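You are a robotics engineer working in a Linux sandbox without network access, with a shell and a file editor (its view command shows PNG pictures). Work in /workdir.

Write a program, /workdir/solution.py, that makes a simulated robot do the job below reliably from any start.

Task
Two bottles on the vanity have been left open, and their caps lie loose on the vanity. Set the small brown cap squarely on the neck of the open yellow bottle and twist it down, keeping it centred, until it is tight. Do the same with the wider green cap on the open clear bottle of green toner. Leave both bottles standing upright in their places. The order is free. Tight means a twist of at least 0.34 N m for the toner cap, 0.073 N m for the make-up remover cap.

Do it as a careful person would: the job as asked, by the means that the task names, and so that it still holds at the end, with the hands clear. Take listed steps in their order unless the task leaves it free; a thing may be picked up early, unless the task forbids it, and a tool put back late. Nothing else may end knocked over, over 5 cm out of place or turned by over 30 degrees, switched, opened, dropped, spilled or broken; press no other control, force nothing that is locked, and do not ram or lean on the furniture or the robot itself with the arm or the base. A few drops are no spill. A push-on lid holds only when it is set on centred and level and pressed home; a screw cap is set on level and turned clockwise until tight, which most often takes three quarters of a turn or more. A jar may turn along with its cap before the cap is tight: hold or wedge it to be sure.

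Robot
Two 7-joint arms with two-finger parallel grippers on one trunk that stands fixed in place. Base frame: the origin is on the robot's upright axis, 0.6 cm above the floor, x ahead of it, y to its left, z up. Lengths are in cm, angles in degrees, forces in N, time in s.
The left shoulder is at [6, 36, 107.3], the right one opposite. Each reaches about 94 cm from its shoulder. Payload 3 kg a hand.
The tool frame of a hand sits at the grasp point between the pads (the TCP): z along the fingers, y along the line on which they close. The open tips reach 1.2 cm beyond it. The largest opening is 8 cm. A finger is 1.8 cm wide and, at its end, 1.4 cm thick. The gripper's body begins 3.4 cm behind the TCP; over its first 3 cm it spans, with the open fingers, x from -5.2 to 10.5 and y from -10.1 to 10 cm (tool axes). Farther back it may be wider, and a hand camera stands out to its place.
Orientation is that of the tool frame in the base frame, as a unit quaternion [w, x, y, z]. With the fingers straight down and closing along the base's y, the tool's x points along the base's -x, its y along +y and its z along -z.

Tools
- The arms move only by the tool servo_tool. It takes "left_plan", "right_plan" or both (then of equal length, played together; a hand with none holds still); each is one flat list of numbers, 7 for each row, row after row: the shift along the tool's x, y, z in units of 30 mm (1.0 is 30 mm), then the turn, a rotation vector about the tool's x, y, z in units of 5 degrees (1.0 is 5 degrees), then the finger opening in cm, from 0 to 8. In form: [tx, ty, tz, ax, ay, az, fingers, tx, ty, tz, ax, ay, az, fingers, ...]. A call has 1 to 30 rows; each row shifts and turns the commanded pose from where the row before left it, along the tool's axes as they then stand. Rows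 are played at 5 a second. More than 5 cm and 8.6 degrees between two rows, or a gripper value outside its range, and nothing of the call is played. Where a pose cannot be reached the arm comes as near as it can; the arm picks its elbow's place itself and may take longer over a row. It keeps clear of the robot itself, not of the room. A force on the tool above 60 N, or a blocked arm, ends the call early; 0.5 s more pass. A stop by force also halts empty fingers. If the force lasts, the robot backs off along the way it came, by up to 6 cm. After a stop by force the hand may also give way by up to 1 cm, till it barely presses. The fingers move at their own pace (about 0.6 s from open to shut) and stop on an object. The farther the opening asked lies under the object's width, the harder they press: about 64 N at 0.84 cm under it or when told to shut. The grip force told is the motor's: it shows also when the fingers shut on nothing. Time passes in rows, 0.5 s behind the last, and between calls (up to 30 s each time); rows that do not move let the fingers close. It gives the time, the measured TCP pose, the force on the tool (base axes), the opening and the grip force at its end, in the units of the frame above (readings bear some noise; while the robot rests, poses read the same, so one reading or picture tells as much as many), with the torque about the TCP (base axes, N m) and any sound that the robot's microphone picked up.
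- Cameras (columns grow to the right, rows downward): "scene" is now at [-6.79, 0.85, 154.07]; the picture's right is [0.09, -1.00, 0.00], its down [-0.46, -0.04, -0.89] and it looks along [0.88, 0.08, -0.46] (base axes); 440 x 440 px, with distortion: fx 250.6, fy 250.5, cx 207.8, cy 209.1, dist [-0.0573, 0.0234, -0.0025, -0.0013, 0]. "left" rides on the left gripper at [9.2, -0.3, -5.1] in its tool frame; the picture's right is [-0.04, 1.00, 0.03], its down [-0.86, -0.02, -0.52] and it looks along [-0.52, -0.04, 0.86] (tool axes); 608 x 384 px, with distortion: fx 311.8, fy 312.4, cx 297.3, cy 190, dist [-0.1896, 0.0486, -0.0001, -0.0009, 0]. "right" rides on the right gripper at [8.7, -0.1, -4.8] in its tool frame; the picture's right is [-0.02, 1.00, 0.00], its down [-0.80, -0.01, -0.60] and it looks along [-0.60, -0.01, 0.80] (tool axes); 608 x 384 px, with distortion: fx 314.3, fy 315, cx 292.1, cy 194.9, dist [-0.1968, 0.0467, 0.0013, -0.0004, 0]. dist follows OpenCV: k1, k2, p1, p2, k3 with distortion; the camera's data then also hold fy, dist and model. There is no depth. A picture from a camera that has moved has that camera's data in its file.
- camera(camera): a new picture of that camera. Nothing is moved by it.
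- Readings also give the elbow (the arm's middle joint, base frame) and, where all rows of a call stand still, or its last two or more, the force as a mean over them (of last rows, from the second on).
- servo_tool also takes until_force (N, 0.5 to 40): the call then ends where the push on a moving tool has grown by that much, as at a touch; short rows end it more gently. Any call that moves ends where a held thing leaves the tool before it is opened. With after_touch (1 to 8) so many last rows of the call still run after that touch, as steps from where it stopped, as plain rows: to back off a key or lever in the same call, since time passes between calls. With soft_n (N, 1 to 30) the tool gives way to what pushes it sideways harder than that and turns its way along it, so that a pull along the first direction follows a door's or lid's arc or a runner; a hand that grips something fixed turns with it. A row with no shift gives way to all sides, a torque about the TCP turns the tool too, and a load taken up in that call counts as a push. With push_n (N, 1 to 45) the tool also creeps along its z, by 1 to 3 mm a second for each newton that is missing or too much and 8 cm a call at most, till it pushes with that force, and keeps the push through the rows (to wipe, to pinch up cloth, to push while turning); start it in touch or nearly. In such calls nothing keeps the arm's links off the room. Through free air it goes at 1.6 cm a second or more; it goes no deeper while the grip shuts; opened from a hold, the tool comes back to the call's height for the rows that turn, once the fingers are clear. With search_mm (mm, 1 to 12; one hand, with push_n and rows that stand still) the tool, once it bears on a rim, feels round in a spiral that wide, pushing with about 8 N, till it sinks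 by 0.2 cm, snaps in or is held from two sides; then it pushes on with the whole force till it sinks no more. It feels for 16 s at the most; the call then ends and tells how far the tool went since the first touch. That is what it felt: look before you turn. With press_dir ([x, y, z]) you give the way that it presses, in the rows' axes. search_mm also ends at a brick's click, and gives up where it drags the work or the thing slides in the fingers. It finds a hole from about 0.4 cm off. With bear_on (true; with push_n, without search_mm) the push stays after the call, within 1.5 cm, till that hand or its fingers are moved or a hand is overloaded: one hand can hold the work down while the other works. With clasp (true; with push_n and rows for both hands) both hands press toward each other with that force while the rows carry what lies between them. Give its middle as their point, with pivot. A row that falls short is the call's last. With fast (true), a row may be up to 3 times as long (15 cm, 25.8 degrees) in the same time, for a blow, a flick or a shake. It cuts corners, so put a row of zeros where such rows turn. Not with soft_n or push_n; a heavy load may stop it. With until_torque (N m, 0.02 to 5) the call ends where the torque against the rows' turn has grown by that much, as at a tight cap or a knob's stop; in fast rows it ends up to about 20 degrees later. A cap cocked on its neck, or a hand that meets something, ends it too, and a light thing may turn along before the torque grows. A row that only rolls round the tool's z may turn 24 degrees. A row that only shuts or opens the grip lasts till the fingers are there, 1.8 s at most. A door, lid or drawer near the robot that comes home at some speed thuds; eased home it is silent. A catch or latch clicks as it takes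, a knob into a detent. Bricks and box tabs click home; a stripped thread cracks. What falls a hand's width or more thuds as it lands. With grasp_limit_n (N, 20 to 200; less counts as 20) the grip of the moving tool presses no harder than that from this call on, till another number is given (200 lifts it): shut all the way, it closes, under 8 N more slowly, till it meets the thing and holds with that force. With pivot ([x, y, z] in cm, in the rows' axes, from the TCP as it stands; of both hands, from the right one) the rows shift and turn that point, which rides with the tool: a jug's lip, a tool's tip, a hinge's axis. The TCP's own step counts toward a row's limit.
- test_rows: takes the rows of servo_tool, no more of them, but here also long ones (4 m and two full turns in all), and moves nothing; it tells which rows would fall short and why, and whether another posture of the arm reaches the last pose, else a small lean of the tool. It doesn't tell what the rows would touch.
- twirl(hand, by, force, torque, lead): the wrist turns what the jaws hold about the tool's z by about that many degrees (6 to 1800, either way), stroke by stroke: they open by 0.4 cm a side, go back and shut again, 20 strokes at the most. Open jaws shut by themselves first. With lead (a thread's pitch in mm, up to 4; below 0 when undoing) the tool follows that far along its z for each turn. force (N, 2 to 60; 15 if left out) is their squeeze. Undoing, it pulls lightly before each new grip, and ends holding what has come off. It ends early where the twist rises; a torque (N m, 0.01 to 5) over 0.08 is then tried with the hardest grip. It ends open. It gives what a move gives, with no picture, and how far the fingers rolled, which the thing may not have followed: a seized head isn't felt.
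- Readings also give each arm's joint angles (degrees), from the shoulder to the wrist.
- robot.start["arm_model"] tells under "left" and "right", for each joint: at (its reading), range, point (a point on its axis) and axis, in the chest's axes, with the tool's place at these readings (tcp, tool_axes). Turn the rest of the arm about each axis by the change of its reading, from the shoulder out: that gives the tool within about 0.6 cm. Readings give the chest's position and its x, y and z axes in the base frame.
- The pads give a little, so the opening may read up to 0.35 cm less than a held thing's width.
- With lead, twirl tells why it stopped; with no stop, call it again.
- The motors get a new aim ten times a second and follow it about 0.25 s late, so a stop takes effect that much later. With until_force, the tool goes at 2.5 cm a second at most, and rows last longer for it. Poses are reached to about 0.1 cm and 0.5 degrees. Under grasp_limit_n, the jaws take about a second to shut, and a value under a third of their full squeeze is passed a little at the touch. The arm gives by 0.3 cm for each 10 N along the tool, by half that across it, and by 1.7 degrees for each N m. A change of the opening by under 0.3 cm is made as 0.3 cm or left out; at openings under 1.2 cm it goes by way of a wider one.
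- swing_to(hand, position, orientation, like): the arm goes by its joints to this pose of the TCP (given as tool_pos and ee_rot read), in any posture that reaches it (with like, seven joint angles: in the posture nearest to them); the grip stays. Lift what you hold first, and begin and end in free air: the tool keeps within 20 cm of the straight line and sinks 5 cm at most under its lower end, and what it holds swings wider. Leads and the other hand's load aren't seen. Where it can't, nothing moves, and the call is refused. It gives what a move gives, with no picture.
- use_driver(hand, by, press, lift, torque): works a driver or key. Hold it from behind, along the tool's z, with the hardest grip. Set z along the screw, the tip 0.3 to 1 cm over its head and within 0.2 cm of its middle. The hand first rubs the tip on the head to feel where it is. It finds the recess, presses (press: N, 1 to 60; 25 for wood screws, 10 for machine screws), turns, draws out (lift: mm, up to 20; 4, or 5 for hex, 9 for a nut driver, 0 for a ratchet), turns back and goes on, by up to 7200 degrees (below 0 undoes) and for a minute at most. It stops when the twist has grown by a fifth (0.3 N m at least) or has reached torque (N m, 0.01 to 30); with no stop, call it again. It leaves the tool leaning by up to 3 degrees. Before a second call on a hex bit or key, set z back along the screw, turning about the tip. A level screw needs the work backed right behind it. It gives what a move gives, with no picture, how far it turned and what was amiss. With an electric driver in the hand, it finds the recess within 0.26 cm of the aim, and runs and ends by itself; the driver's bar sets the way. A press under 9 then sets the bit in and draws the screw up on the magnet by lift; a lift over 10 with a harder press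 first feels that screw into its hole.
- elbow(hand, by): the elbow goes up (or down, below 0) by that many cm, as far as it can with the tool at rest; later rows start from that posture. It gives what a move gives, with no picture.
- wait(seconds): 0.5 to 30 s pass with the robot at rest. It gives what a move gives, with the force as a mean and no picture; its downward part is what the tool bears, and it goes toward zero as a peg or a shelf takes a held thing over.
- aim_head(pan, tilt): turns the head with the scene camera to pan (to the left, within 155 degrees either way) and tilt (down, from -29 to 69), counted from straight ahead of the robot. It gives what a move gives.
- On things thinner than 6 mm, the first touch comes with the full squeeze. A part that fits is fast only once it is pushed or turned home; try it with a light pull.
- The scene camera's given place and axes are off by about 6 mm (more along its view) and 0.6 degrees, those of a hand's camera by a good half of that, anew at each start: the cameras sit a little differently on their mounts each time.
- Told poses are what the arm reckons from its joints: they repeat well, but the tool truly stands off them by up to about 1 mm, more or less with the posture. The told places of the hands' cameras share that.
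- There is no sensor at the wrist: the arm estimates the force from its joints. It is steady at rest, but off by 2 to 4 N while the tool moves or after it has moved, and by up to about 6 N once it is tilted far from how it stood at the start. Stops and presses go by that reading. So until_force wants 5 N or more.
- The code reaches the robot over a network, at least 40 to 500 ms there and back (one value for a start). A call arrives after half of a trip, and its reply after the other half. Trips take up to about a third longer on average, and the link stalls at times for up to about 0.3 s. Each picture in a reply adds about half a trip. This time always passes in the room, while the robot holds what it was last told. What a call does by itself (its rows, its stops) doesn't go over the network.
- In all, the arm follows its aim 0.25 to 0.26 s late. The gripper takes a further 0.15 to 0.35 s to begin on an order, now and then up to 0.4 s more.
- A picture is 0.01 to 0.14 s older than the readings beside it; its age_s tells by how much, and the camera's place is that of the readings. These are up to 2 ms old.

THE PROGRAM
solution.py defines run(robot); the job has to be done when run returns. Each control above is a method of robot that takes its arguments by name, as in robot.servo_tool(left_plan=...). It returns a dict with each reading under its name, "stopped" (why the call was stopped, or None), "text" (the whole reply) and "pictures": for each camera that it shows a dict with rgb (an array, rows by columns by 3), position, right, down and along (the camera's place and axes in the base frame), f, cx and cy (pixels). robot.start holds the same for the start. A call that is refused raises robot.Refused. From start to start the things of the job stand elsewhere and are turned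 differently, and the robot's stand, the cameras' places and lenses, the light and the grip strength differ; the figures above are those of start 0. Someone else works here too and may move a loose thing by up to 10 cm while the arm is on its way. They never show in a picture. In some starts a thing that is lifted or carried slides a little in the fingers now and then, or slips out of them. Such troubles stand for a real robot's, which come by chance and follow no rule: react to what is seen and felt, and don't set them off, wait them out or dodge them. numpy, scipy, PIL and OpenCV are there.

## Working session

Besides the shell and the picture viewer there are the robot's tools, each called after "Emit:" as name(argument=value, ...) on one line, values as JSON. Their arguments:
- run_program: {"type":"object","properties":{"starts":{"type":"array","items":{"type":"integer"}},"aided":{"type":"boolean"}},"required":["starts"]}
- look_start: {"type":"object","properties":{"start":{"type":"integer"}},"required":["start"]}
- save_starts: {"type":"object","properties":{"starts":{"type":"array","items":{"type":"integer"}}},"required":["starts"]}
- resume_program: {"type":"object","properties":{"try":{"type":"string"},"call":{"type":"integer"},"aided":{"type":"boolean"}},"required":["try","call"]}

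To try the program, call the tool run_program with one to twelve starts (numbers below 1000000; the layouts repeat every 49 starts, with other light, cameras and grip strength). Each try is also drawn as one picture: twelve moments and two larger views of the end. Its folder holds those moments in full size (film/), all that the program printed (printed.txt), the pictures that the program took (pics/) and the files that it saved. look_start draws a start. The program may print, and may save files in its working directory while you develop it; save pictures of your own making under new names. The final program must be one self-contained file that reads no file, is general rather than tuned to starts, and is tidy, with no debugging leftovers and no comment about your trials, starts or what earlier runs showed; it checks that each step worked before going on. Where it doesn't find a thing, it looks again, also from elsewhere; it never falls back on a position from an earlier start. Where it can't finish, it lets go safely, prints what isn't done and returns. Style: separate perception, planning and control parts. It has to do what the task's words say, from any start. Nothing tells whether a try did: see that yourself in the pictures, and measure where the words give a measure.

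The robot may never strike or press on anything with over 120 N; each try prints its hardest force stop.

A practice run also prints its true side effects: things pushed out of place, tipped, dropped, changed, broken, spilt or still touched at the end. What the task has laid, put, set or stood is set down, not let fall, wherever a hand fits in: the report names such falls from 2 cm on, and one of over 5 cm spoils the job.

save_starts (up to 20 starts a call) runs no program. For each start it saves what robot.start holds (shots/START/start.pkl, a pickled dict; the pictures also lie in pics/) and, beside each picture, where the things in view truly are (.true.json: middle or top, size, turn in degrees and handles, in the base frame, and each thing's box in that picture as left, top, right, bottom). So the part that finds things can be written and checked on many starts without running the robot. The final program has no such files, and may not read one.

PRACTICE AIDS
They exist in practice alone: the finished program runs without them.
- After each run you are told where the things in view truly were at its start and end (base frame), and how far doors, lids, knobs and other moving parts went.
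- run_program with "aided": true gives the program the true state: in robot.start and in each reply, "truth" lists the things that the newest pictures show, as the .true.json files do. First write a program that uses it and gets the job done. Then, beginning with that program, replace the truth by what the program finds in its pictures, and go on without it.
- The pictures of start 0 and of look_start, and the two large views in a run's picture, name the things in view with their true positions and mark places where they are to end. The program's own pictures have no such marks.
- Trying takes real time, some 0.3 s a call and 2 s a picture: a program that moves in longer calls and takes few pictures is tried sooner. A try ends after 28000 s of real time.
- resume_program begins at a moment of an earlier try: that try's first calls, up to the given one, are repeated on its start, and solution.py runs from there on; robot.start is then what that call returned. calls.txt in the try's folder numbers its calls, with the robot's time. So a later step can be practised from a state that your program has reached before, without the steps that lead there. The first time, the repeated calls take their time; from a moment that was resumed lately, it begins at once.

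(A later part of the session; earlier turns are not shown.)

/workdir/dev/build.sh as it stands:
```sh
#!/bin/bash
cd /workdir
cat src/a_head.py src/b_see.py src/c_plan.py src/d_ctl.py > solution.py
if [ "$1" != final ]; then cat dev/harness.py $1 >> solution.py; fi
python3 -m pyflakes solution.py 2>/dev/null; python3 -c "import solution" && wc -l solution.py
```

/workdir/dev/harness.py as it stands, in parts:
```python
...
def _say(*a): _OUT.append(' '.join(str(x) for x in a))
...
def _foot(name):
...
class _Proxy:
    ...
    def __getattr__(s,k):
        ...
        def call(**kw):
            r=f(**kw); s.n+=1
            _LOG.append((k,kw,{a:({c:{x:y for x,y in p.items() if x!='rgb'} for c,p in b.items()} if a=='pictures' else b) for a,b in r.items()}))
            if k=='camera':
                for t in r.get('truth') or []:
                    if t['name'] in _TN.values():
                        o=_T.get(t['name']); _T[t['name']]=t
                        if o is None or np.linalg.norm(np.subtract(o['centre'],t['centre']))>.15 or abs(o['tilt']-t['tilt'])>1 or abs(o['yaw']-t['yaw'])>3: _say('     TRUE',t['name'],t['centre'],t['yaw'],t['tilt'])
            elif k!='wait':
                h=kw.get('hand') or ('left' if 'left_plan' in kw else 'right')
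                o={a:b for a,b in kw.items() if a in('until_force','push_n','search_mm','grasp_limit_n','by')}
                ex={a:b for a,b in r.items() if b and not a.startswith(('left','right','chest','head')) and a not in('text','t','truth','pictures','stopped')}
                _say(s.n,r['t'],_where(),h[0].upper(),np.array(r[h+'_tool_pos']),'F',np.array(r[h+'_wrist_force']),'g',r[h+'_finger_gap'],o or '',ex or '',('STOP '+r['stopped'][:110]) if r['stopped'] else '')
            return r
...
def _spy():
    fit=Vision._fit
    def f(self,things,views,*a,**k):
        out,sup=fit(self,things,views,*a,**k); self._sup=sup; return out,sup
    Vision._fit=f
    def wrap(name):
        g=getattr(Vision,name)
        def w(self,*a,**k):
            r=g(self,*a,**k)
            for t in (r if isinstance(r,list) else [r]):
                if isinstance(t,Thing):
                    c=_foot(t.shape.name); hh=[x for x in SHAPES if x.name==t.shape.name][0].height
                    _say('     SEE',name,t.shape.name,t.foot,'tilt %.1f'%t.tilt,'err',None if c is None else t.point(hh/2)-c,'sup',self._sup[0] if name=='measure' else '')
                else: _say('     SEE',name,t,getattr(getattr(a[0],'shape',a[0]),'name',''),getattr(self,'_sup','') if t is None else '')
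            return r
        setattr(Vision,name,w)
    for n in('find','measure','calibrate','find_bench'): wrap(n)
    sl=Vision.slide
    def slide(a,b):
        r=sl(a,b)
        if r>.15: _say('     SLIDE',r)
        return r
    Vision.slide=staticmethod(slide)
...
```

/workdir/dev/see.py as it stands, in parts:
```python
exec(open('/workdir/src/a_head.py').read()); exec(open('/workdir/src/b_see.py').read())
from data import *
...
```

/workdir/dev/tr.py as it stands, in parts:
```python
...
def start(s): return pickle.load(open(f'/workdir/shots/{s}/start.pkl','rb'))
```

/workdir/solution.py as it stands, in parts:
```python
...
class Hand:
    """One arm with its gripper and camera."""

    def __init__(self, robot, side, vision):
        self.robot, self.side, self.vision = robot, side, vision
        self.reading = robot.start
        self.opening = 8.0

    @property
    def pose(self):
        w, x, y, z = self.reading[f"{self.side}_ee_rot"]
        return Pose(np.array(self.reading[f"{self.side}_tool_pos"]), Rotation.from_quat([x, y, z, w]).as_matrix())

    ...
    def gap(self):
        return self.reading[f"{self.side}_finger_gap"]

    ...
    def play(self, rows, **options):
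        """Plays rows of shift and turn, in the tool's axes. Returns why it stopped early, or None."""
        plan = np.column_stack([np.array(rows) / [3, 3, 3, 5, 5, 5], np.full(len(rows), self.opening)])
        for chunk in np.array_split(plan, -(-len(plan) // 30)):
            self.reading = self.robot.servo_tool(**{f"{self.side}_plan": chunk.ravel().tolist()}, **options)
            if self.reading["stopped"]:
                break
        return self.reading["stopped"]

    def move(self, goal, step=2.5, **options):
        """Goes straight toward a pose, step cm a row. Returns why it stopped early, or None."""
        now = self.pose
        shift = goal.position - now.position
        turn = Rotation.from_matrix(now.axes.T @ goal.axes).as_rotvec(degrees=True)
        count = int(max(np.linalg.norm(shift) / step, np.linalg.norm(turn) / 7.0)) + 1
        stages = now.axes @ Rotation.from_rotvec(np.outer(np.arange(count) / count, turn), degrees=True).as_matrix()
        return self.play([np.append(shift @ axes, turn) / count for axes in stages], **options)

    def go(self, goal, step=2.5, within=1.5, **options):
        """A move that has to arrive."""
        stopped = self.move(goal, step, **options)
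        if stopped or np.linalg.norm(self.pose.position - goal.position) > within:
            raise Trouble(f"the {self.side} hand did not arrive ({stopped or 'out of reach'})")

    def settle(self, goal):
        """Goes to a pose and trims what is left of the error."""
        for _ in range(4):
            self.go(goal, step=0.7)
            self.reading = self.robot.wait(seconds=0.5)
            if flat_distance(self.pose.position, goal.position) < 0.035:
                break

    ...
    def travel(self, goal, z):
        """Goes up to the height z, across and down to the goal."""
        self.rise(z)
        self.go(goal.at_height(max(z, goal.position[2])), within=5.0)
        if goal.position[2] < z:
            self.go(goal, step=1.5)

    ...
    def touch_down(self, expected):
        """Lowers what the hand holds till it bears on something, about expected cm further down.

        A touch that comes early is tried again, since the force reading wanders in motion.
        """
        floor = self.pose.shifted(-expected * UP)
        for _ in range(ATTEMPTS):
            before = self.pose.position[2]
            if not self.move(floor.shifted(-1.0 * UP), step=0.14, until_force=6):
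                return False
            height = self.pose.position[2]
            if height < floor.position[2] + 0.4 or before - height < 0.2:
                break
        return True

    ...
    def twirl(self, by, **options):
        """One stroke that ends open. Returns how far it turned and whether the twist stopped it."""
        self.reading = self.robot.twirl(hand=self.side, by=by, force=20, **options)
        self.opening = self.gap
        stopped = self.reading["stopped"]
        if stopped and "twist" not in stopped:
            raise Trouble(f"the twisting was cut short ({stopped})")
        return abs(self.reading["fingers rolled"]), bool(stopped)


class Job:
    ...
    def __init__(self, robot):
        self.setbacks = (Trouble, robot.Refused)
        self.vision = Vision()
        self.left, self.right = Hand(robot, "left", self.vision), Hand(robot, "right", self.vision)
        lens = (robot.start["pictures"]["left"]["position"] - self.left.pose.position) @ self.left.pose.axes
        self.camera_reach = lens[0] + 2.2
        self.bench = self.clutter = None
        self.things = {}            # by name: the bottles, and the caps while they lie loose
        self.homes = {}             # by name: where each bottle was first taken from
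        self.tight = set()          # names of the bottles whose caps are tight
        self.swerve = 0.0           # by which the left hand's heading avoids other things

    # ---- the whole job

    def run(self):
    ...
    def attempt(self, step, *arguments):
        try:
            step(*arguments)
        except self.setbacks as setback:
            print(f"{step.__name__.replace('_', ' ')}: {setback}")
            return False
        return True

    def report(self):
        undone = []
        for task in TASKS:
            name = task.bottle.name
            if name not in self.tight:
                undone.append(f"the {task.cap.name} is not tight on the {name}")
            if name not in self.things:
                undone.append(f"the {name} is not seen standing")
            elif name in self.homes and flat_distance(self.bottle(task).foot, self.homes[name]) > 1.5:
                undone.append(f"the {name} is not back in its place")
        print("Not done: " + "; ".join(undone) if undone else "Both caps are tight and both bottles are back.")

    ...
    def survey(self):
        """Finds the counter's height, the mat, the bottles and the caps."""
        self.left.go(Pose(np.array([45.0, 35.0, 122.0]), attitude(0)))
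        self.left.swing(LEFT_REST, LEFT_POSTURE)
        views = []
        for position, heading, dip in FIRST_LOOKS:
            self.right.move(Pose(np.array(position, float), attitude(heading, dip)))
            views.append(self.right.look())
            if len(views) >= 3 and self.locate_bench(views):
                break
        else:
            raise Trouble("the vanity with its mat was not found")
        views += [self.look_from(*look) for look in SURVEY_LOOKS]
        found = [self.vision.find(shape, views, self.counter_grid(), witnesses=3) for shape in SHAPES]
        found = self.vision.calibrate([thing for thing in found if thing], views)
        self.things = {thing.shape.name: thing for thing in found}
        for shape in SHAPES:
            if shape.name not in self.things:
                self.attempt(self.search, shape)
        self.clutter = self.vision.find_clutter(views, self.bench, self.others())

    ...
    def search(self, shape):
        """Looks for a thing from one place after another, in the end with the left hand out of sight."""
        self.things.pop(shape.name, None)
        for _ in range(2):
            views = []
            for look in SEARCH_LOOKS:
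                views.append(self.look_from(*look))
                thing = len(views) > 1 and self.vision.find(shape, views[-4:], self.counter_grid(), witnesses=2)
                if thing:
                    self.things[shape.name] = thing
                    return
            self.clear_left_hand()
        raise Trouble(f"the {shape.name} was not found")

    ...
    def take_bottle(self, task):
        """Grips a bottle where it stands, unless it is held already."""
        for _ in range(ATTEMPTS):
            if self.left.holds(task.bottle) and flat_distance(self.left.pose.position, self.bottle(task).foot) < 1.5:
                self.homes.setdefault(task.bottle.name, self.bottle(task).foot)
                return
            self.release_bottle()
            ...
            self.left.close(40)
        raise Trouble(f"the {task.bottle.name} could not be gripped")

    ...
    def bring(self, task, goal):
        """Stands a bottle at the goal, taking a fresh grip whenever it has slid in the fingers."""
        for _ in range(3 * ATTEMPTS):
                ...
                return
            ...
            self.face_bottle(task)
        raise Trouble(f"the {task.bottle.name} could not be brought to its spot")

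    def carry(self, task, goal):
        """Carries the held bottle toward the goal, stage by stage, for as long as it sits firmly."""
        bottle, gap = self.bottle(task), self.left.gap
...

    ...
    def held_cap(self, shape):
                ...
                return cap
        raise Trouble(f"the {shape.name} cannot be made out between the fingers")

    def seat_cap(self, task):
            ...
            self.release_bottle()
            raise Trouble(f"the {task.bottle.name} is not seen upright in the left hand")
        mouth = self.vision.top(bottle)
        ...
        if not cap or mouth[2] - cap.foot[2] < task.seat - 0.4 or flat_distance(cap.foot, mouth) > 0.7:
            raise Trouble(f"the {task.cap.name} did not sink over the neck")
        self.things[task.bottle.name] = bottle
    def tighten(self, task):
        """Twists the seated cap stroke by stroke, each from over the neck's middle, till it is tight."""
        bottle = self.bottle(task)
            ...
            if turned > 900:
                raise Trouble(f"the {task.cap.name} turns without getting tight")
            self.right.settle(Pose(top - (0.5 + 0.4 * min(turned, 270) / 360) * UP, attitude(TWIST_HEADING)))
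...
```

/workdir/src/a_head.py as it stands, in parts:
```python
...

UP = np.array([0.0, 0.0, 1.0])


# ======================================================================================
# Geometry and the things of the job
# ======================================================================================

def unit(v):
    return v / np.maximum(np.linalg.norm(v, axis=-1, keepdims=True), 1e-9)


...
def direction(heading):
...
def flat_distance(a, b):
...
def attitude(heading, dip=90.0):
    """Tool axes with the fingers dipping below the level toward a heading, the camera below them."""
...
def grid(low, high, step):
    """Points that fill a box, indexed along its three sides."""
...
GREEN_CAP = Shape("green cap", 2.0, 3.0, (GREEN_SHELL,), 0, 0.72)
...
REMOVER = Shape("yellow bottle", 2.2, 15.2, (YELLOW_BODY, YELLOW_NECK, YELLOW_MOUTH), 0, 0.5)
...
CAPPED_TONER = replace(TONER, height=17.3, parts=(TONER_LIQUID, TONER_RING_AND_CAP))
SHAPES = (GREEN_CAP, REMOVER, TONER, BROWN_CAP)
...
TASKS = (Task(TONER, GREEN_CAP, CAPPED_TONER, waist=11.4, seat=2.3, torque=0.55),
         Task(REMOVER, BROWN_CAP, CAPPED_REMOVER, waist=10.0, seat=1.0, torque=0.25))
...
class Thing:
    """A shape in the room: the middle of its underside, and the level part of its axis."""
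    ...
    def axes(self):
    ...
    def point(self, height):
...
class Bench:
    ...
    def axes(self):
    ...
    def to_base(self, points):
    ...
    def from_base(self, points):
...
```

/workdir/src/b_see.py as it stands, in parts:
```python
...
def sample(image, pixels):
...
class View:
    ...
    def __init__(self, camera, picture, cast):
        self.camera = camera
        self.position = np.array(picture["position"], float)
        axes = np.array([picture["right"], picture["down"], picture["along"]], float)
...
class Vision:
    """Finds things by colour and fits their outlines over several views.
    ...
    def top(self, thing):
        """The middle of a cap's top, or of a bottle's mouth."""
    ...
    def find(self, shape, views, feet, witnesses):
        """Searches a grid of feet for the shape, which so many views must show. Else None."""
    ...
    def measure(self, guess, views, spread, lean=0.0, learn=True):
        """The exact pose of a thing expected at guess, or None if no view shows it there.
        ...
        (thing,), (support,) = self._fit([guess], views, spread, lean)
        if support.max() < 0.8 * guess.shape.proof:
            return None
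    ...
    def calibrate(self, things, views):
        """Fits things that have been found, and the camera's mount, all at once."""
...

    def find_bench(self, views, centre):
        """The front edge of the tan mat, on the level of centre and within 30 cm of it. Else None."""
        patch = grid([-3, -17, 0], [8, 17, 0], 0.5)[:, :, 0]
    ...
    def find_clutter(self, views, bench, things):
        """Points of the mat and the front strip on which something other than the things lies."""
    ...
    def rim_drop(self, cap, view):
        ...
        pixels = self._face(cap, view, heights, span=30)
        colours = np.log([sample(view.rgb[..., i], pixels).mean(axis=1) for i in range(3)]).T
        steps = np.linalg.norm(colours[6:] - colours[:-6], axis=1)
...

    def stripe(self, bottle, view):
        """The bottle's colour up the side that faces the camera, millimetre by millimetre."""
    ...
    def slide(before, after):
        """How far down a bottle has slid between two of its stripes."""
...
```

```bash
cd /workdir; python3 - <<'E'
s=open('src/b_see.py').read()
old=s[s.index('        colours = np.log([sample(view.rgb'):s.index('    def stripe(self')]
new='''        levels = np.log(sample(view.rgb.mean(axis=2), pixels).mean(axis=1))
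        steps = levels[6:] - levels[:-6]
        if steps.max() < 0.12:
            return None
        first = np.argmax(steps >= 0.12)
        return -heights[3 + first + steps[first:first + 8].argmax()]

'''
s=s.replace(old,new)
s=s.replace('''        if support.max() < 0.8 * guess.shape.proof:''','''        if support.max() < 0.75 * guess.shape.proof:''')
open('src/b_see.py','w').write(s)
E
cat > src/c_plan.py <<'E'
# ======================================================================================
# Planning
# ======================================================================================

RIGHT_SHOULDER = np.array([6.0, -36.0, 107.3])
RIGHT_REACH = 74.5          # from the shoulder to a point 21 cm behind the TCP
STRIP = -3.6                # where things are stood on the bare strip before the mat, in the bench's frame
LIFT = 2.6                  # bottles are carried low, but over the things that lie flat
OVER_CAPS = 3.5             # a lift that clears everything but the bottles
OVER_BOTTLES = 25.0         # height over the counter at which the right hand clears all
LEFT_OVER_BOTTLES = 30.0    # the same for the left hand, whose camera hangs under it
STAND_OFF = 7.0             # from here the left hand looks at a bottle and goes straight in
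BOTTLE_OPENING = 5.5
GRIP_HEIGHT = 1.7           # of the TCP over a cap's rim, so that the tips just clear the counter
TWIST_HEADING = 145.0       # strokes from here keep the right fingers beside the left hand
STROKE = 60.0

# Where the right hand looks from: (position, heading, dip), first in the base frame, then the bench's.
FIRST_LOOKS = (((55, 0, 122), 0, 90), ((60, -14, 122), 60, 90), ((50, 6, 121), -20, 80),
               ((48, -12, 124), 20, 80), ((58, -25, 124), 45, 80))
SURVEY_LOOKS = (((-5, 6, 28), -20, 90), ((-10, -11, 28), 40, 65), ((6, -11, 28), 100, 85))
SEARCH_LOOKS = (((-1, -6, 27), 60, 90), ((0, -2, 27), 0, 90), *SURVEY_LOOKS,
                ((0, -18, 27), 20, 90), ((2, -2, 27), 140, 90), ((-3, 8, 27), 50, 80))
RIGHT_REST = ((-6, -36, 30), 70, 70)


@dataclass(frozen=True)
class Pose:
    position: np.ndarray
    axes: np.ndarray

    def shifted(self, offset):
        return Pose(self.position + offset, self.axes)

    def at_height(self, z):
        return Pose(at_height(self.position, z), self.axes)

    def backed_off(self, distance):
        """Level, against the way that the fingers point."""
        return self.shifted(-distance * unit(self.axes[:, 2] * [1, 1, 0]))

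    def turn_to(self, other):
        """The rotation vector that leads to another pose, in this one's axes."""
        return Rotation.from_matrix(self.axes.T @ other.axes).as_rotvec(degrees=True)

    def toward(self, other, share):
        turn = Rotation.from_rotvec(share * self.turn_to(other), degrees=True).as_matrix()
        return Pose(self.position + share * (other.position - self.position), self.axes @ turn)


LEFT_REST = Pose(np.array([55.0, 34.0, 118.0]), attitude(-65, 10))
LEFT_POSTURE = [0, 0, 0, 130, 110, 70, -130]    # leaves the wrist room for all grips from the side


def cap_opening(shape):
    return 2 * shape.radius + 1.4


def hand_boxes(opening):
    """Low and high corners of boxes round the tips, fingers, body, camera and wrist, in tool axes."""
    tip, knuckle = opening / 2 + 1.4, opening / 2 + 3.0
    return np.array([[[-0.9, -tip, -1.2], [0.9, tip, 1.2]],
                     [[-1.2, -knuckle, -3.4], [1.2, knuckle, -1.2]],
                     [[-3.2, -10.1, -11.0], [3.2, 10.1, -3.4]],
                     [[-5.2, -2.3, -9.0], [12.0, 2.3, -3.4]],
                     [[-6.0, -6.0, -26.0], [6.0, 6.0, -11.0]]])


def as_balls(points, radius):
    """Obstacles are kept as balls: rows of centre and radius."""
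    return np.column_stack([points, np.full(len(points), radius)])


def thing_balls(things):
    balls = [np.zeros((0, 4))]
    for thing in things:
        r = thing.shape.radius
        heights = np.linspace(0.4 * r, thing.shape.height - 0.6 * r, 12)
        balls.append(as_balls(thing.point(heights[:, None]), r))
    return np.concatenate(balls)


def hand_balls(pose):
    local = np.concatenate([grid(low, high, 2.0).reshape(-1, 3) for low, high in hand_boxes(BOTTLE_OPENING)])
    return as_balls(pose.position + local @ pose.axes.T, 0.5)


def clearance(poses, opening, balls):
    """The least distance between the balls and a hand at any of the poses."""
    low, high = hand_boxes(opening).transpose(1, 0, 2)
    local = np.array([(balls[:, :3] - pose.position) @ pose.axes for pose in poses])[:, :, None]
    distances = np.linalg.norm(local - np.clip(local, low, high), axis=-1).min(axis=2)
    return (distances - balls[:, 3]).min(initial=np.inf)


def way_up(pose):
    return [pose.shifted(rise * UP) for rise in (0, 1.5, 3, 6, 10, 14, 18)]


def way_in(grip):
    return [grip.backed_off(back) for back in np.linspace(0, STAND_OFF, 8)]


def right_reaches(pose):
    return np.linalg.norm(pose.position - 21.0 * pose.axes[:, 2] - RIGHT_SHOULDER) < RIGHT_REACH


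class World:
    """What is known of the vanity and the things on it, and the plans that follow from that."""

    def __init__(self, bench, camera_reach):
        self.bench = bench
        self.camera_reach = camera_reach    # how far the left camera stands out from the fingers
        self.things = {}                    # by name: the bottles, and the caps while they lie loose
        self.clutter = np.zeros((0, 3))     # points of the counter that something else lies on

    def note(self, thing):
        self.things[thing.shape.name] = thing
        return thing

    def forget(self, shape):
        self.things.pop(shape.name, None)

    def others(self, *shapes):
        return [thing for name, thing in self.things.items() if name not in [shape.name for shape in shapes]]

    def loose_caps(self):
        return self.others(*(task.bottle for task in TASKS))

    def obstacles(self, shape, left_pose):
        """What the right hand has to keep clear of when it handles a cap."""
        return np.concatenate([thing_balls(self.others(shape)), hand_balls(left_pose)])

    def height(self, above_counter):
        return self.bench.origin[2] + above_counter

    def pose(self, place, heading, dip):
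        return Pose(self.bench.to_base(place), attitude(heading, dip))

    def counter_grid(self):
        return self.bench.to_base(grid([-9, -35, 0.1], [28, 30, 0.1], 0.5))

    def bare(self, spot, radius):
        return flat_distance(self.clutter, spot).min(initial=np.inf) > radius

    # ---- bottles

    def bottle_grip(self, task, foot, swerve=0.0):
        """The left hand's grip from the side, dipped just enough for its camera to clear the counter.

        At the back of the mat it comes more from the front, to keep a finger off what stands behind.
        """
        heading = np.interp(self.bench.from_base(foot)[0], [11, 16], [-65, -55]) + swerve
        dips = np.radians(np.arange(10, 40, 0.5))
        drops = self.camera_reach * np.cos(dips) - 6.6 * np.sin(dips)
        dip = np.degrees(dips[np.argmax(drops < task.waist - 0.8)])
        return Pose(foot + task.waist * UP, attitude(np.clip(heading, -90, -50), dip))

    def swerve(self, task, foot, things):
        """By how much the left hand's heading has to avoid the things. None if no heading does."""
        balls = thing_balls(things)
        return next((swerve for swerve in (0, -12, 10, -25)
                     if clearance(way_in(self.bottle_grip(task, foot, swerve)), BOTTLE_OPENING, balls) > 0.3), None)

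    def free_spots(self, lefts, things, room):
        """The bare spots along the strip that have so much room, or else the roomiest one."""
        def merit(spot):
            return self.bare(spot, 2.8), min([room] + [flat_distance(thing.foot, spot) for thing in things])

        spots = [self.bench.to_base([STRIP, left, 0]) for left in lefts]
        return [spot for spot in spots if merit(spot) == max(map(merit, spots))]

    def work_spot(self, task):
        """Where a bottle is capped: within the right hand's reach and, if possible, clear of the caps."""
        lefts = [left for left in range(11, -16, -1)
                 if flat_distance(self.bench.to_base([STRIP, left, 0]), RIGHT_SHOULDER) < RIGHT_REACH - 2]
        bottles = self.others(task.bottle, *(cap.shape for cap in self.loose_caps()))
        spots = self.free_spots(lefts or [-15], bottles, room=13.0)
        foot = self.things[task.bottle.name].foot
        spots.sort(key=lambda spot: min(flat_distance(spot, foot), 1.0))
        return next((spot for spot in spots if not any(self.hinders(cap, task, spot) for cap in self.loose_caps())),
                    spots[0])

    def parking_spot(self, task):
        """A spot at the right end of the strip, out of the way of the work on the other bottle."""
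        return self.free_spots(range(-21, -29, -1), self.others(task.bottle), room=12.5)[0]

    def route(self, start, goal, stride=5.0):
        """Short stages from start to goal: straight in or out over the mat, sideways only on the strip."""
        corners = [start, goal]
        (front, _, _), (back, lane, _) = sorted(self.bench.from_base(np.array(corners)).tolist())
        if back - front > 4:
            corners.insert(1, self.bench.to_base([front + 2, lane, 0]))
        stages = [start]
        for a, b in zip(corners, corners[1:]):
            stages.extend(np.linspace(a, b, int(flat_distance(a, b) // stride) + 2)[1:])
        return np.array(stages)

    def carrying_height(self, shape, route):
        """High enough for a bottle, and the camera that trails it, to pass over the caps."""
        track = np.concatenate([route, route - 6.5 * direction(-65)])
        hurdles = [thing.shape.height for thing in self.others(shape)
                   if flat_distance(track, thing.foot).min() < thing.shape.radius + 3.0]
        if max(hurdles, default=0) > OVER_CAPS:
            raise Trouble(f"the other bottle is in the way of the {shape.name}")
        return self.height(max([LIFT] + [hurdle + 1.2 for hurdle in hurdles]))

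    # ---- caps

    def cap_grip(self, cap, balls, dips=(90,), margin=0.5):
        """A grip from above that clears the balls and, if it can, the clutter too. Else None."""
        opening, clutter = cap_opening(cap.shape), as_balls(self.clutter + 0.7 * UP, 0.3)
        best, best_merit = None, -np.inf
        for dip, heading in product(dips, range(-20, 151, 10)):
            grip = Pose(cap.foot + GRIP_HEIGHT * UP, attitude(heading, dip))
            if not right_reaches(grip):
                continue
            room = clearance(way_up(grip), opening, balls)
            merit = (min(room, 3.0) + 2 * min(clearance([grip], opening, clutter), 1.0)
                     - 0.003 * abs(heading - 90) - 0.3 * (90 - dip))
            if room > margin and merit > best_merit:
                best, best_merit = grip, merit
        return best

    def hinders(self, cap, task, spot):
        """Whether a cap is in the way of a bottle held at the spot or, if it is its own, can't be fetched then."""
        bottle, grip = Thing(task.bottle, spot), self.bottle_grip(task, spot)
        if flat_distance(cap.foot, spot) < cap.shape.radius + 3.5 or self.swerve(task, spot, [cap]) != 0:
            return True
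        balls = np.concatenate([thing_balls([bottle] + self.others(task.bottle, cap.shape)), hand_balls(grip)])
        return cap.shape is task.cap and not self.cap_grip(cap, balls, margin=0.9)

    def cap_place(self, cap, task, spot, balls):
        """The right hand's pose for standing a cap on the strip, nearby, where it doesn't hinder. Else None."""
        feet = self.free_spots(range(-26, 9), self.others(cap.shape), room=5.5)
        for foot in sorted(feet, key=lambda foot: flat_distance(foot, cap.foot)):
            placed = Thing(cap.shape, foot)
            if flat_distance(foot, spot) > 10.5 and not self.hinders(placed, task, spot):
                release = self.cap_grip(placed, balls)
                if release:
                    return release
        return None

    def hop(self, shape, start, goal, balls):
        """The least lift with which the right hand gets a cap from one pose to another."""
        way = [start.toward(goal, share) for share in np.linspace(0, 1, 15)]
        things = self.others(shape)
        flat = all(self.bare(pose.position, shape.radius + 2)
                   and all(flat_distance(pose.position, thing.foot) > 5 for thing in things) for pose in way)
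        lift = 1.0 if flat else OVER_CAPS
        room = clearance([pose.shifted(lift * UP) for pose in way], 2 * shape.radius, balls)
        return lift if room > 0.4 else OVER_BOTTLES

    def ascent(self, shape, grip, balls):
        """Where a cap is raised: as near the mat's middle as the hand gets, away from the counter's edge."""
        best = low = grip.shifted(OVER_CAPS * UP)
        middle = Pose(at_height(self.bench.to_base([5, -3, 0]), low.position[2]), low.axes)
        for share in np.linspace(0.1, 1, 10):
            pose = low.toward(middle, share)
            if not all(map(right_reaches, way_up(pose))) or clearance(way_up(pose), 2 * shape.radius, balls) < 0.7:
                break
            best = pose
        return best


E
python3 - <<'E'
s=open('/workdir/src/a_head.py').read()
s=s.replace('''UP = np.array([0.0, 0.0, 1.0])
''','''UP = np.array([0.0, 0.0, 1.0])


class Trouble(Exception):
    """A step did not work."""


class DeadEnd(Trouble):
    """A step did not work, and trying it again would not help."""
''')
open('/workdir/src/a_head.py','w').write(s)
E
cat > src/d_ctl.py <<'E'
# ======================================================================================
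# Control
# ======================================================================================

ATTEMPTS = 4


class Hand:
    """One arm with its gripper and camera."""

    def __init__(self, robot, side, vision):
        self.robot, self.side, self.vision = robot, side, vision
        self.reading = robot.start
        self.opening = 8.0

    @property
    def pose(self):
        w, x, y, z = self.reading[f"{self.side}_ee_rot"]
        return Pose(np.array(self.reading[f"{self.side}_tool_pos"]), Rotation.from_quat([x, y, z, w]).as_matrix())

    @property
    def gap(self):
        return self.reading[f"{self.side}_finger_gap"]

    def holds(self, shape):
        return self.opening == 0 and -0.45 < self.gap - 2 * shape.radius < 0.25

    def pause(self):
        self.reading = self.robot.wait(seconds=0.5)

    def look(self):
        self.pause()
        return self.vision.view(self.side, self.robot.camera(camera=self.side)["pictures"][self.side])

    def play(self, rows, **options):
        """Plays rows of shift and turn, in the tool's axes. Returns why it stopped early, or None."""
        plan = np.column_stack([np.array(rows) / [3, 3, 3, 5, 5, 5], np.full(len(rows), self.opening)])
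        for chunk in np.array_split(plan, -(-len(plan) // 30)):
            self.reading = self.robot.servo_tool(**{f"{self.side}_plan": chunk.ravel().tolist()}, **options)
            if self.reading["stopped"]:
                break
        return self.reading["stopped"]

    def move(self, goal, step=2.5, **options):
        """Goes straight toward a pose, step cm a row. Returns why it stopped early, or None."""
        now = self.pose
        shift, turn = goal.position - now.position, now.turn_to(goal)
        count = int(max(np.linalg.norm(shift) / step, np.linalg.norm(turn) / 7.0)) + 1
        rows = [np.append(shift @ now.toward(goal, i / count).axes, turn) / count for i in range(count)]
        return self.play(rows, **options)

    def go(self, goal, step=2.5, within=1.5):
        """A move that has to arrive."""
        stopped = self.move(goal, step)
        if stopped or np.linalg.norm(self.pose.position - goal.position) > within:
            raise Trouble(f"the {self.side} hand did not arrive ({stopped or 'out of reach'})")

    def settle(self, goal, within=0.04):
        """Goes to a pose and trims what is left of the error."""
        for _ in range(ATTEMPTS):
            self.go(goal, step=0.7)
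            self.pause()
            if flat_distance(self.pose.position, goal.position) < within:
                break

    def rise(self, z):
        if self.pose.position[2] < z - 0.5:
            self.go(self.pose.at_height(z), step=1.5, within=4.0)

    def travel(self, goal, z, within=5.0):
        """Goes up to the height z, across and down to the goal."""
        self.rise(z)
        self.go(goal.at_height(max(z, goal.position[2])), within=within)
        if goal.position[2] < z:
            self.go(goal, step=1.5)

    def swing(self, goal, like):
        x, y, z, w = Rotation.from_matrix(goal.axes).as_quat().tolist()
        self.reading = self.robot.swing_to(hand=self.side, position=goal.position.tolist(),
                                           orientation=[w, x, y, z], like=like)

    def touch_down(self, expected):
        """Lowers what the hand holds till it bears on something, about expected cm further down.

        A touch that comes early is tried again, since the force reading wanders in motion.
        """
        floor = self.pose.shifted(-expected * UP)
        for _ in range(ATTEMPTS):
            before = self.pose.position[2]
            stopped = self.move(floor.shifted(-1.0 * UP), step=0.14, until_force=6)
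            height = self.pose.position[2]
            if not stopped or height < floor.position[2] + 0.4 or before - height < 0.2:
                break

    def press(self, force, **options):
        return self.play(np.zeros((5, 6)), push_n=force, **options)

    def open(self, opening):
        self.opening = opening
        self.play(np.zeros((1, 6)))

    def close(self, force):
        self.opening = 0
        self.play(np.zeros((1, 6)), grasp_limit_n=force)

    def twirl(self, by, **options):
        """One stroke that ends open. Returns how far it turned and whether the twist stopped it."""
        self.reading = self.robot.twirl(hand=self.side, by=by, force=20, **options)
        self.opening = self.gap
        stopped = self.reading["stopped"]
        if stopped and "twist" not in stopped:
            raise Trouble(f"the twisting was cut short ({stopped})")
        return abs(self.reading["fingers rolled"]), bool(stopped)


class Job:
    """The sequence of the work. Only one hand moves at a time."""

    def __init__(self, robot):
        self.setbacks = (Trouble, robot.Refused)
        self.vision = Vision()
        self.left, self.right = Hand(robot, "left", self.vision), Hand(robot, "right", self.vision)
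        lens = (robot.start["pictures"]["left"]["position"] - self.left.pose.position) @ self.left.pose.axes
        self.world = World(camera_reach=lens[0] + 2.2)
        self.homes = {}             # by name: where each bottle was first taken from
        self.tight = set()          # names of the bottles whose caps are tight
        self.swerve = 0.0           # by which the left hand's heading avoids other things

    # ---- the whole job

    def run(self):
        if self.attempt(self.survey):
            tasks = [task for task in TASKS if task.bottle.name in self.world.things]
            tasks.sort(key=lambda task: self.world.bench.from_base(self.locate(task.bottle).foot)[0])
            for task in tasks:
                self.attempt(self.close_bottle, task, times=ATTEMPTS + 1)
                self.attempt(self.put_cap_down, task)
                if task is not tasks[-1]:
                    self.attempt(self.park, task, times=2)
            for task in reversed(tasks):
                self.attempt(self.return_home, task, times=2)
            self.attempt(self.clear_hands, times=2)
        self.report()

    def attempt(self, step, *arguments, times=1):
        for _ in range(times):
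            try:
                step(*arguments)
                return True
            except self.setbacks as setback:
                print(f"{step.__name__.replace('_', ' ')}: {setback}")
                if isinstance(setback, DeadEnd):
                    break
        return False

    def report(self):
        undone = []
        for task in TASKS:
            name = task.bottle.name
            bottle = self.world.things.get(name)
            if name not in self.tight:
                undone.append(f"the {task.cap.name} is not tight on the {name}")
            if not bottle:
                undone.append(f"the {name} is not seen standing")
            elif name in self.homes and flat_distance(bottle.foot, self.homes[name]) > 1.5:
                undone.append(f"the {name} is not back in its place")
        print("Not done: " + "; ".join(undone) if undone else "Both caps are tight and both bottles are back.")

    # ---- looking

    def look_from(self, place, heading, dip):
        self.right.travel(self.world.pose(place, heading, dip), self.world.height(OVER_BOTTLES), within=10.0)
        return self.right.look()

    def survey(self):
        """Finds the counter's height, the mat, the bottles and the caps."""
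        self.left.go(Pose(np.array([45.0, 35.0, 122.0]), attitude(0)))
        self.left.swing(LEFT_REST, LEFT_POSTURE)
        views = []
        for position, heading, dip in FIRST_LOOKS:
            self.right.go(Pose(np.array(position, float), attitude(heading, dip)), within=10.0)
            views.append(self.right.look())
            self.world.bench = self.vision.find_bench(views) if len(views) >= 3 else None
            if self.world.bench:
                break
        else:
            raise DeadEnd("the vanity with its mat was not found")
        views += [self.look_from(*look) for look in SURVEY_LOOKS]
        found = [self.vision.find(shape, views, self.world.counter_grid(), witnesses=3) for shape in SHAPES]
        for thing in self.vision.calibrate([thing for thing in found if thing], views):
            self.world.note(thing)
        for shape in SHAPES:
            self.attempt(self.locate, shape)
        self.world.clutter = self.vision.find_clutter(views, self.world.bench, self.world.others())

    def locate(self, shape):
        """A thing as last seen. A lost one is looked for all round, in the end with the left hand away."""
        if shape.name in self.world.things:
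            return self.world.things[shape.name]
        for _ in range(2):
            views = []
            for look in SEARCH_LOOKS:
                views.append(self.look_from(*look))
                thing = len(views) > 1 and self.vision.find(shape, views[-4:], self.world.counter_grid(), witnesses=2)
                if thing:
                    return self.world.note(thing)
            self.clear_hands()
        raise DeadEnd(f"the {shape.name} was not found")

    # ---- the left hand and the bottles

    def bottle_grip(self, task, foot):
        return self.world.bottle_grip(task, foot, self.swerve)

    def sees_bottle(self, task):
        """Measures the bottle before the left hand. It counts as lost if it isn't standing there."""
        bottle = self.locate(task.bottle)
        seen = self.vision.measure(bottle, [self.left.look(), self.right.look()], (0.3, 0.3, 0.1))
        if seen:
            self.world.note(seen)
        else:
            self.world.forget(bottle.shape)
            self.left.go(self.left.pose.backed_off(3.0), step=1.0)
            self.clear_hands()
            self.locate(bottle.shape)
        return bool(seen)

    def take_bottle(self, task):
        """Grips a bottle where it stands, unless it is held already."""
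        for _ in range(ATTEMPTS + 1):
            foot = self.locate(task.bottle).foot
            if self.left.holds(task.bottle) and flat_distance(self.left.pose.position, foot) < 1.5:
                self.homes.setdefault(task.bottle.name, foot)
                return
            self.release_bottle()
            self.face_bottle(task, foot)
            if not self.sees_bottle(task):
                continue
            self.left.go(self.bottle_grip(task, self.locate(task.bottle).foot).backed_off(4.0), step=1.0)
            if not self.sees_bottle(task):
                continue
            grip = self.bottle_grip(task, self.locate(task.bottle).foot)
            if self.left.move(grip, step=0.5, until_force=9):
                self.left.go(grip.backed_off(STAND_OFF), step=1.0)
                continue
            self.left.settle(grip, within=0.1)
            self.left.close(40)
        raise Trouble(f"the {task.bottle.name} could not be gripped")

    def face_bottle(self, task, foot):
        self.rest_right_hand()
        swerve = self.world.swerve(task, foot, self.world.others(task.bottle))
        if swerve is None:
            raise DeadEnd(f"there is no room to grip the {task.bottle.name}")
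        self.swerve, self.left.opening = swerve, BOTTLE_OPENING
        stand = self.bottle_grip(task, foot).backed_off(STAND_OFF).shifted(0.3 * UP)
        if flat_distance(self.left.pose.position, stand.position) > 3:
            self.left.travel(stand, self.world.height(LEFT_OVER_BOTTLES))

    def release_bottle(self):
        if self.left.opening == 0:
            self.rest_right_hand()
            self.left.open(BOTTLE_OPENING)
            self.left.go(self.left.pose.backed_off(STAND_OFF).shifted(0.3 * UP), step=0.8)

    def bring(self, task, goal):
        """Stands a bottle at the goal, taking a fresh grip whenever it has slid in the fingers."""
        for _ in range(3 * ATTEMPTS):
            if flat_distance(self.locate(task.bottle).foot, goal) < 1.0:
                return
            self.rest_right_hand()
            self.take_bottle(task)
            try:
                self.carry(task, goal)
            finally:
                self.set_down(task)
            self.sees_bottle(task)
        raise DeadEnd(f"the {task.bottle.name} could not be brought to its spot")

    def carry(self, task, goal):
        """Carries the held bottle toward the goal, stage by stage, for as long as it sits firmly."""
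        bottle, gap = self.locate(task.bottle), self.left.gap
        stripe = self.vision.stripe(bottle, self.left.look())
        offset = bottle.foot - self.left.pose.position
        route = self.world.route(bottle.foot, goal)
        z = self.world.carrying_height(bottle.shape, route)
        for stage in route:
            stopped = self.left.move(self.bottle_grip(task, at_height(stage, z)), step=0.8)
            view = self.left.look()
            held = Thing(bottle.shape, self.left.pose.position + offset)
            if stopped or self.left.gap < gap - 0.12 or self.vision.slide(stripe, self.vision.stripe(held, view)) > 1.2:
                return

    def set_down(self, task):
        self.left.touch_down(self.left.pose.position[2] - self.world.height(task.waist))
        foot = at_height(self.left.pose.position, self.world.height(0.1))
        self.world.note(Thing(self.locate(task.bottle).shape, foot))
        self.release_bottle()

    def park(self, task):
        self.bring(task, self.world.parking_spot(task))

    def return_home(self, task):
        if task.bottle.name in self.homes:
            self.bring(task, self.homes[task.bottle.name])

    def clear_hands(self):
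        self.rest_right_hand()
        self.release_bottle()
        self.left.travel(LEFT_REST, self.world.height(LEFT_OVER_BOTTLES))

    # ---- the right hand and the caps

    def close_bottle(self, task):
        self.put_cap_down(task)
        self.locate(task.cap)
        self.locate(task.bottle)
        spot = self.world.work_spot(task)
        for cap in self.world.loose_caps():
            if self.world.hinders(cap, task, spot):
                self.shift_cap(cap, task, spot)
        self.bring(task, spot)
        self.take_bottle(task)
        mouth = self.measure_mouth(task)
        self.pick_cap(task.cap)
        self.raise_cap(task.cap, mouth)
        self.seat_cap(task, mouth)
        self.tighten(task, mouth)

    def measure_mouth(self, task):
        """The middle of the held bottle's mouth, from three sides."""
        bottle, views = self.locate(task.bottle), []
        mouth = self.vision.top(bottle)
        self.right.opening = cap_opening(task.cap)
        self.right.travel(Pose(mouth + 7.0 * UP, attitude(25)), self.world.height(OVER_BOTTLES))
        views.append(self.right.look())
        for heading, above in ((85, 5.5), (TWIST_HEADING, 4.5)):
            self.right.go(Pose(mouth + above * UP, attitude(heading)))
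            views.append(self.right.look())
        bottle = self.vision.measure(bottle, views, (0.3, 0.3, 0.15), lean=1.0)
        if not bottle or bottle.tilt > 3:
            self.release_bottle()
            raise Trouble(f"the {task.bottle.name} is not seen upright in the left hand")
        return self.vision.top(bottle)

    def cap_grip(self, cap, dips):
        return self.world.cap_grip(cap, self.world.obstacles(cap.shape, self.left.pose), dips)

    def pick_cap(self, shape, dips=(90,)):
        """Comes down on a cap, measuring it on the way, and grips it."""
        cap = self.locate(shape)
        grip = self.cap_grip(cap, dips)
        if not grip:
            raise Trouble(f"there is no clear way to the {shape.name}")
        self.right.opening = cap_opening(shape)
        self.right.travel(grip.shifted(16 * UP), self.world.height(OVER_BOTTLES))
        self.world.forget(shape)
        for above in (7.0, 3.0, 0.0):
            seen = self.vision.measure(cap, [self.right.look()], (0.2, 0.2, 0.05), learn=False)
            if not seen:
                raise Trouble(f"the {shape.name} is no longer where it was seen")
            cap, grip = seen, grip.shifted(seen.foot - cap.foot)
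            if above:
                self.right.go(grip.shifted(above * UP), step=1.5)
        if self.right.move(grip, step=0.4, until_force=8) and self.right.pose.position[2] > grip.position[2] + 0.3:
            raise Trouble(f"the fingers met something beside the {shape.name}")
        self.right.settle(grip)
        self.right.close(25)
        if not self.right.holds(shape):
            raise Trouble(f"the {shape.name} is not between the fingers")

    def shift_cap(self, cap, task, spot):
        """Stands a cap where it leaves room for the bottle at the spot and can be fetched from above."""
        dips = (90, 75)
        if not self.cap_grip(cap, dips):
            self.return_home(task)
            self.clear_hands()
        balls = self.world.obstacles(cap.shape, self.left.pose)
        release = self.world.cap_place(cap, task, spot, balls)
        if not release:
            raise DeadEnd(f"there is no free place for the {cap.shape.name}")
        self.pick_cap(cap.shape, dips)
        lift = self.world.hop(cap.shape, self.right.pose, release, balls)
        self.right.go(self.right.pose.shifted(lift * UP), step=0.8)
        self.right.go(release.shifted(lift * UP), step=1.0)
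        self.lower_cap(cap.shape, release)

    def lower_cap(self, shape, release):
        if self.right.pose.position[2] > release.position[2] + 3.0:
            self.right.go(release.shifted(2.5 * UP), step=1.5)
        self.right.touch_down(self.right.pose.position[2] - release.position[2])
        self.right.open(cap_opening(shape))
        self.right.go(release.shifted(7.0 * UP), step=1.0)
        cap = self.vision.measure(Thing(shape, release.position - GRIP_HEIGHT * UP), [self.right.look()], (0.3, 0.3, 0.05))
        if not cap:
            raise Trouble(f"the {shape.name} is not seen where it was put down")
        self.world.note(cap)

    def put_cap_down(self, task):
        """Empties the right hand after a setback."""
        self.right.pause()
        if self.right.holds(task.cap) and self.cap_origin:
            self.right.travel(self.cap_origin.shifted(OVER_CAPS * UP), self.world.height(OVER_BOTTLES - 2))
            self.lower_cap(task.cap, self.cap_origin)
        elif self.right.opening == 0:
            self.right.open(cap_opening(task.cap))

    def cap_drop(self, shape):
        """How far the held cap has slid down between the fingers."""
        view = self.right.look()
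        if not self.right.holds(shape):
            raise Trouble(f"the {shape.name} has slipped out")
        drop = self.vision.rim_drop(Thing(shape, self.right.pose.position - GRIP_HEIGHT * UP), view)
        if drop is None:
            raise Trouble(f"the {shape.name} cannot be made out between the fingers")
        return drop

    def raise_cap(self, shape, mouth):
        """Takes the gripped cap in over the mat, up and across to the bottle."""
        grip = self.cap_origin = self.right.pose
        self.right.go(grip.shifted(OVER_CAPS * UP), step=0.8)
        self.right.go(self.world.ascent(shape, grip, self.world.obstacles(shape, self.left.pose)), step=1.5)
        z = self.world.height(CAPPED_TONER.height + GRIP_HEIGHT + 2.5)
        self.right.travel(Pose(mouth + (GRIP_HEIGHT + 2.2) * UP, attitude(TWIST_HEADING)), z)

    def seat_cap(self, task, mouth):
        """Lowers the cap over the neck and checks that it has sunk onto the thread."""
        drop = self.cap_drop(task.cap)
        over = Pose(mouth + (GRIP_HEIGHT + drop) * UP, attitude(TWIST_HEADING))
        self.right.settle(over.shifted(0.5 * UP))
        self.right.touch_down(0.5 + task.seat)
        if over.position[2] - self.right.pose.position[2] < task.seat - 0.5:
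            self.right.press(8, search_mm=4)
        else:
            self.right.press(6)
        rim = self.right.pose.position - (GRIP_HEIGHT + self.cap_drop(task.cap)) * UP
        if mouth[2] - rim[2] < task.seat - 0.5 or flat_distance(rim, mouth) > 0.7:
            raise Trouble(f"the {task.cap.name} did not sink over the neck")

    def tighten(self, task, mouth):
        """Twists the seated cap stroke by stroke, each from over the neck's middle, till it is tight."""
        self.world.note(replace(self.locate(task.bottle), shape=task.capped))
        self.cap_origin = None
        turned, tight = self.right.twirl(STROKE, torque=task.torque, lead=4)
        while not tight:
            if turned > 900:
                raise DeadEnd(f"the {task.cap.name} turns without getting tight")
            depth = task.seat + 0.4 * min(turned, 270) / 360
            self.right.settle(Pose(mouth + (task.cap.height - 0.6 - depth) * UP, attitude(TWIST_HEADING)))
            rolled, tight = self.right.twirl(STROKE, torque=task.torque, lead=4)
            turned += rolled
        self.tight.add(task.bottle.name)
        self.right.look()

    def rest_right_hand(self):
        rest = self.world.pose(*RIGHT_REST)
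        if np.linalg.norm(self.right.pose.position - rest.position) > 1.0:
            self.right.travel(rest, self.world.height(OVER_BOTTLES))


def run(robot):
    Job(robot).run()
E
python3 - <<'E'
s=open('/workdir/src/c_plan.py').read()
s=s.replace('''    def __init__(self, bench, camera_reach):
        self.bench = bench
''','''    def __init__(self, camera_reach):
        self.bench = None
''')
open('/workdir/src/c_plan.py','w').write(s)
s=open('/workdir/src/d_ctl.py').read()
s=s.replace('''avoids other things

''','''avoids other things
        self.cap_origin = None      # the pose at which the right hand took the cap that it holds

''')
open('/workdir/src/d_ctl.py','w').write(s)
s=open('/workdir/src/b_see.py').read()
s=s.replace('''    def find_bench(self, views, centre):
''','''    def find_bench(self, views):
        """The vanity's frame; its height comes from the first thing that is found on it. Else None."""
        space = grid([46, -30, 78], [96, 30, 94], 1.0)
        for shape in (GREEN_CAP, REMOVER):
            thing = self.find(shape, views, space, witnesses=2)
            bench = thing and self.find_mat(views, at_height(space.mean(axis=(0, 1, 2)), thing.foot[2]))
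            if bench:
                return bench
        return None

    def find_mat(self, views, centre):
''')
open('/workdir/src/b_see.py','w').write(s)
s=open('/workdir/dev/harness.py').read()
s=s.replace("not a.startswith(('left','right','chest','head'))","not a.startswith(('left','right','chest','head','stop'))").replace("r['stopped'][:110]","r['stopped'].split(': ')[-1][:60]")
s=s.replace("    sl=Vision.slide","""    rd=Vision.rim_drop
    def rim_drop(self,cap,view):
        r=rd(self,cap,view); c=_foot(cap.shape.name); _say('     RIM',None if r is None else round(r,2),'true offset',None if c is None else c-cap.point(cap.shape.height/2)); return r
    Vision.rim_drop=rim_drop
    sl=Vision.slide""")
s=s.replace("_spy()\n_run","_spy()\n_print=print\ndef print(*a): _say('  PRINT',*a); _print(*a)\n_run")
open('/workdir/dev/harness.py','w').write(s)
E
dev/build.sh
```

```text
1287 solution.py
```

```bash
cd /workdir; dev/build.sh; wc -l src/*; ls runs | tail -3
```

```text
1287 solution.py
  150 src/a_head.py
  338 src/b_see.py
  265 src/c_plan.py
  463 src/d_ctl.py
 1216 total
011_start30
012_start14
013_start14
```

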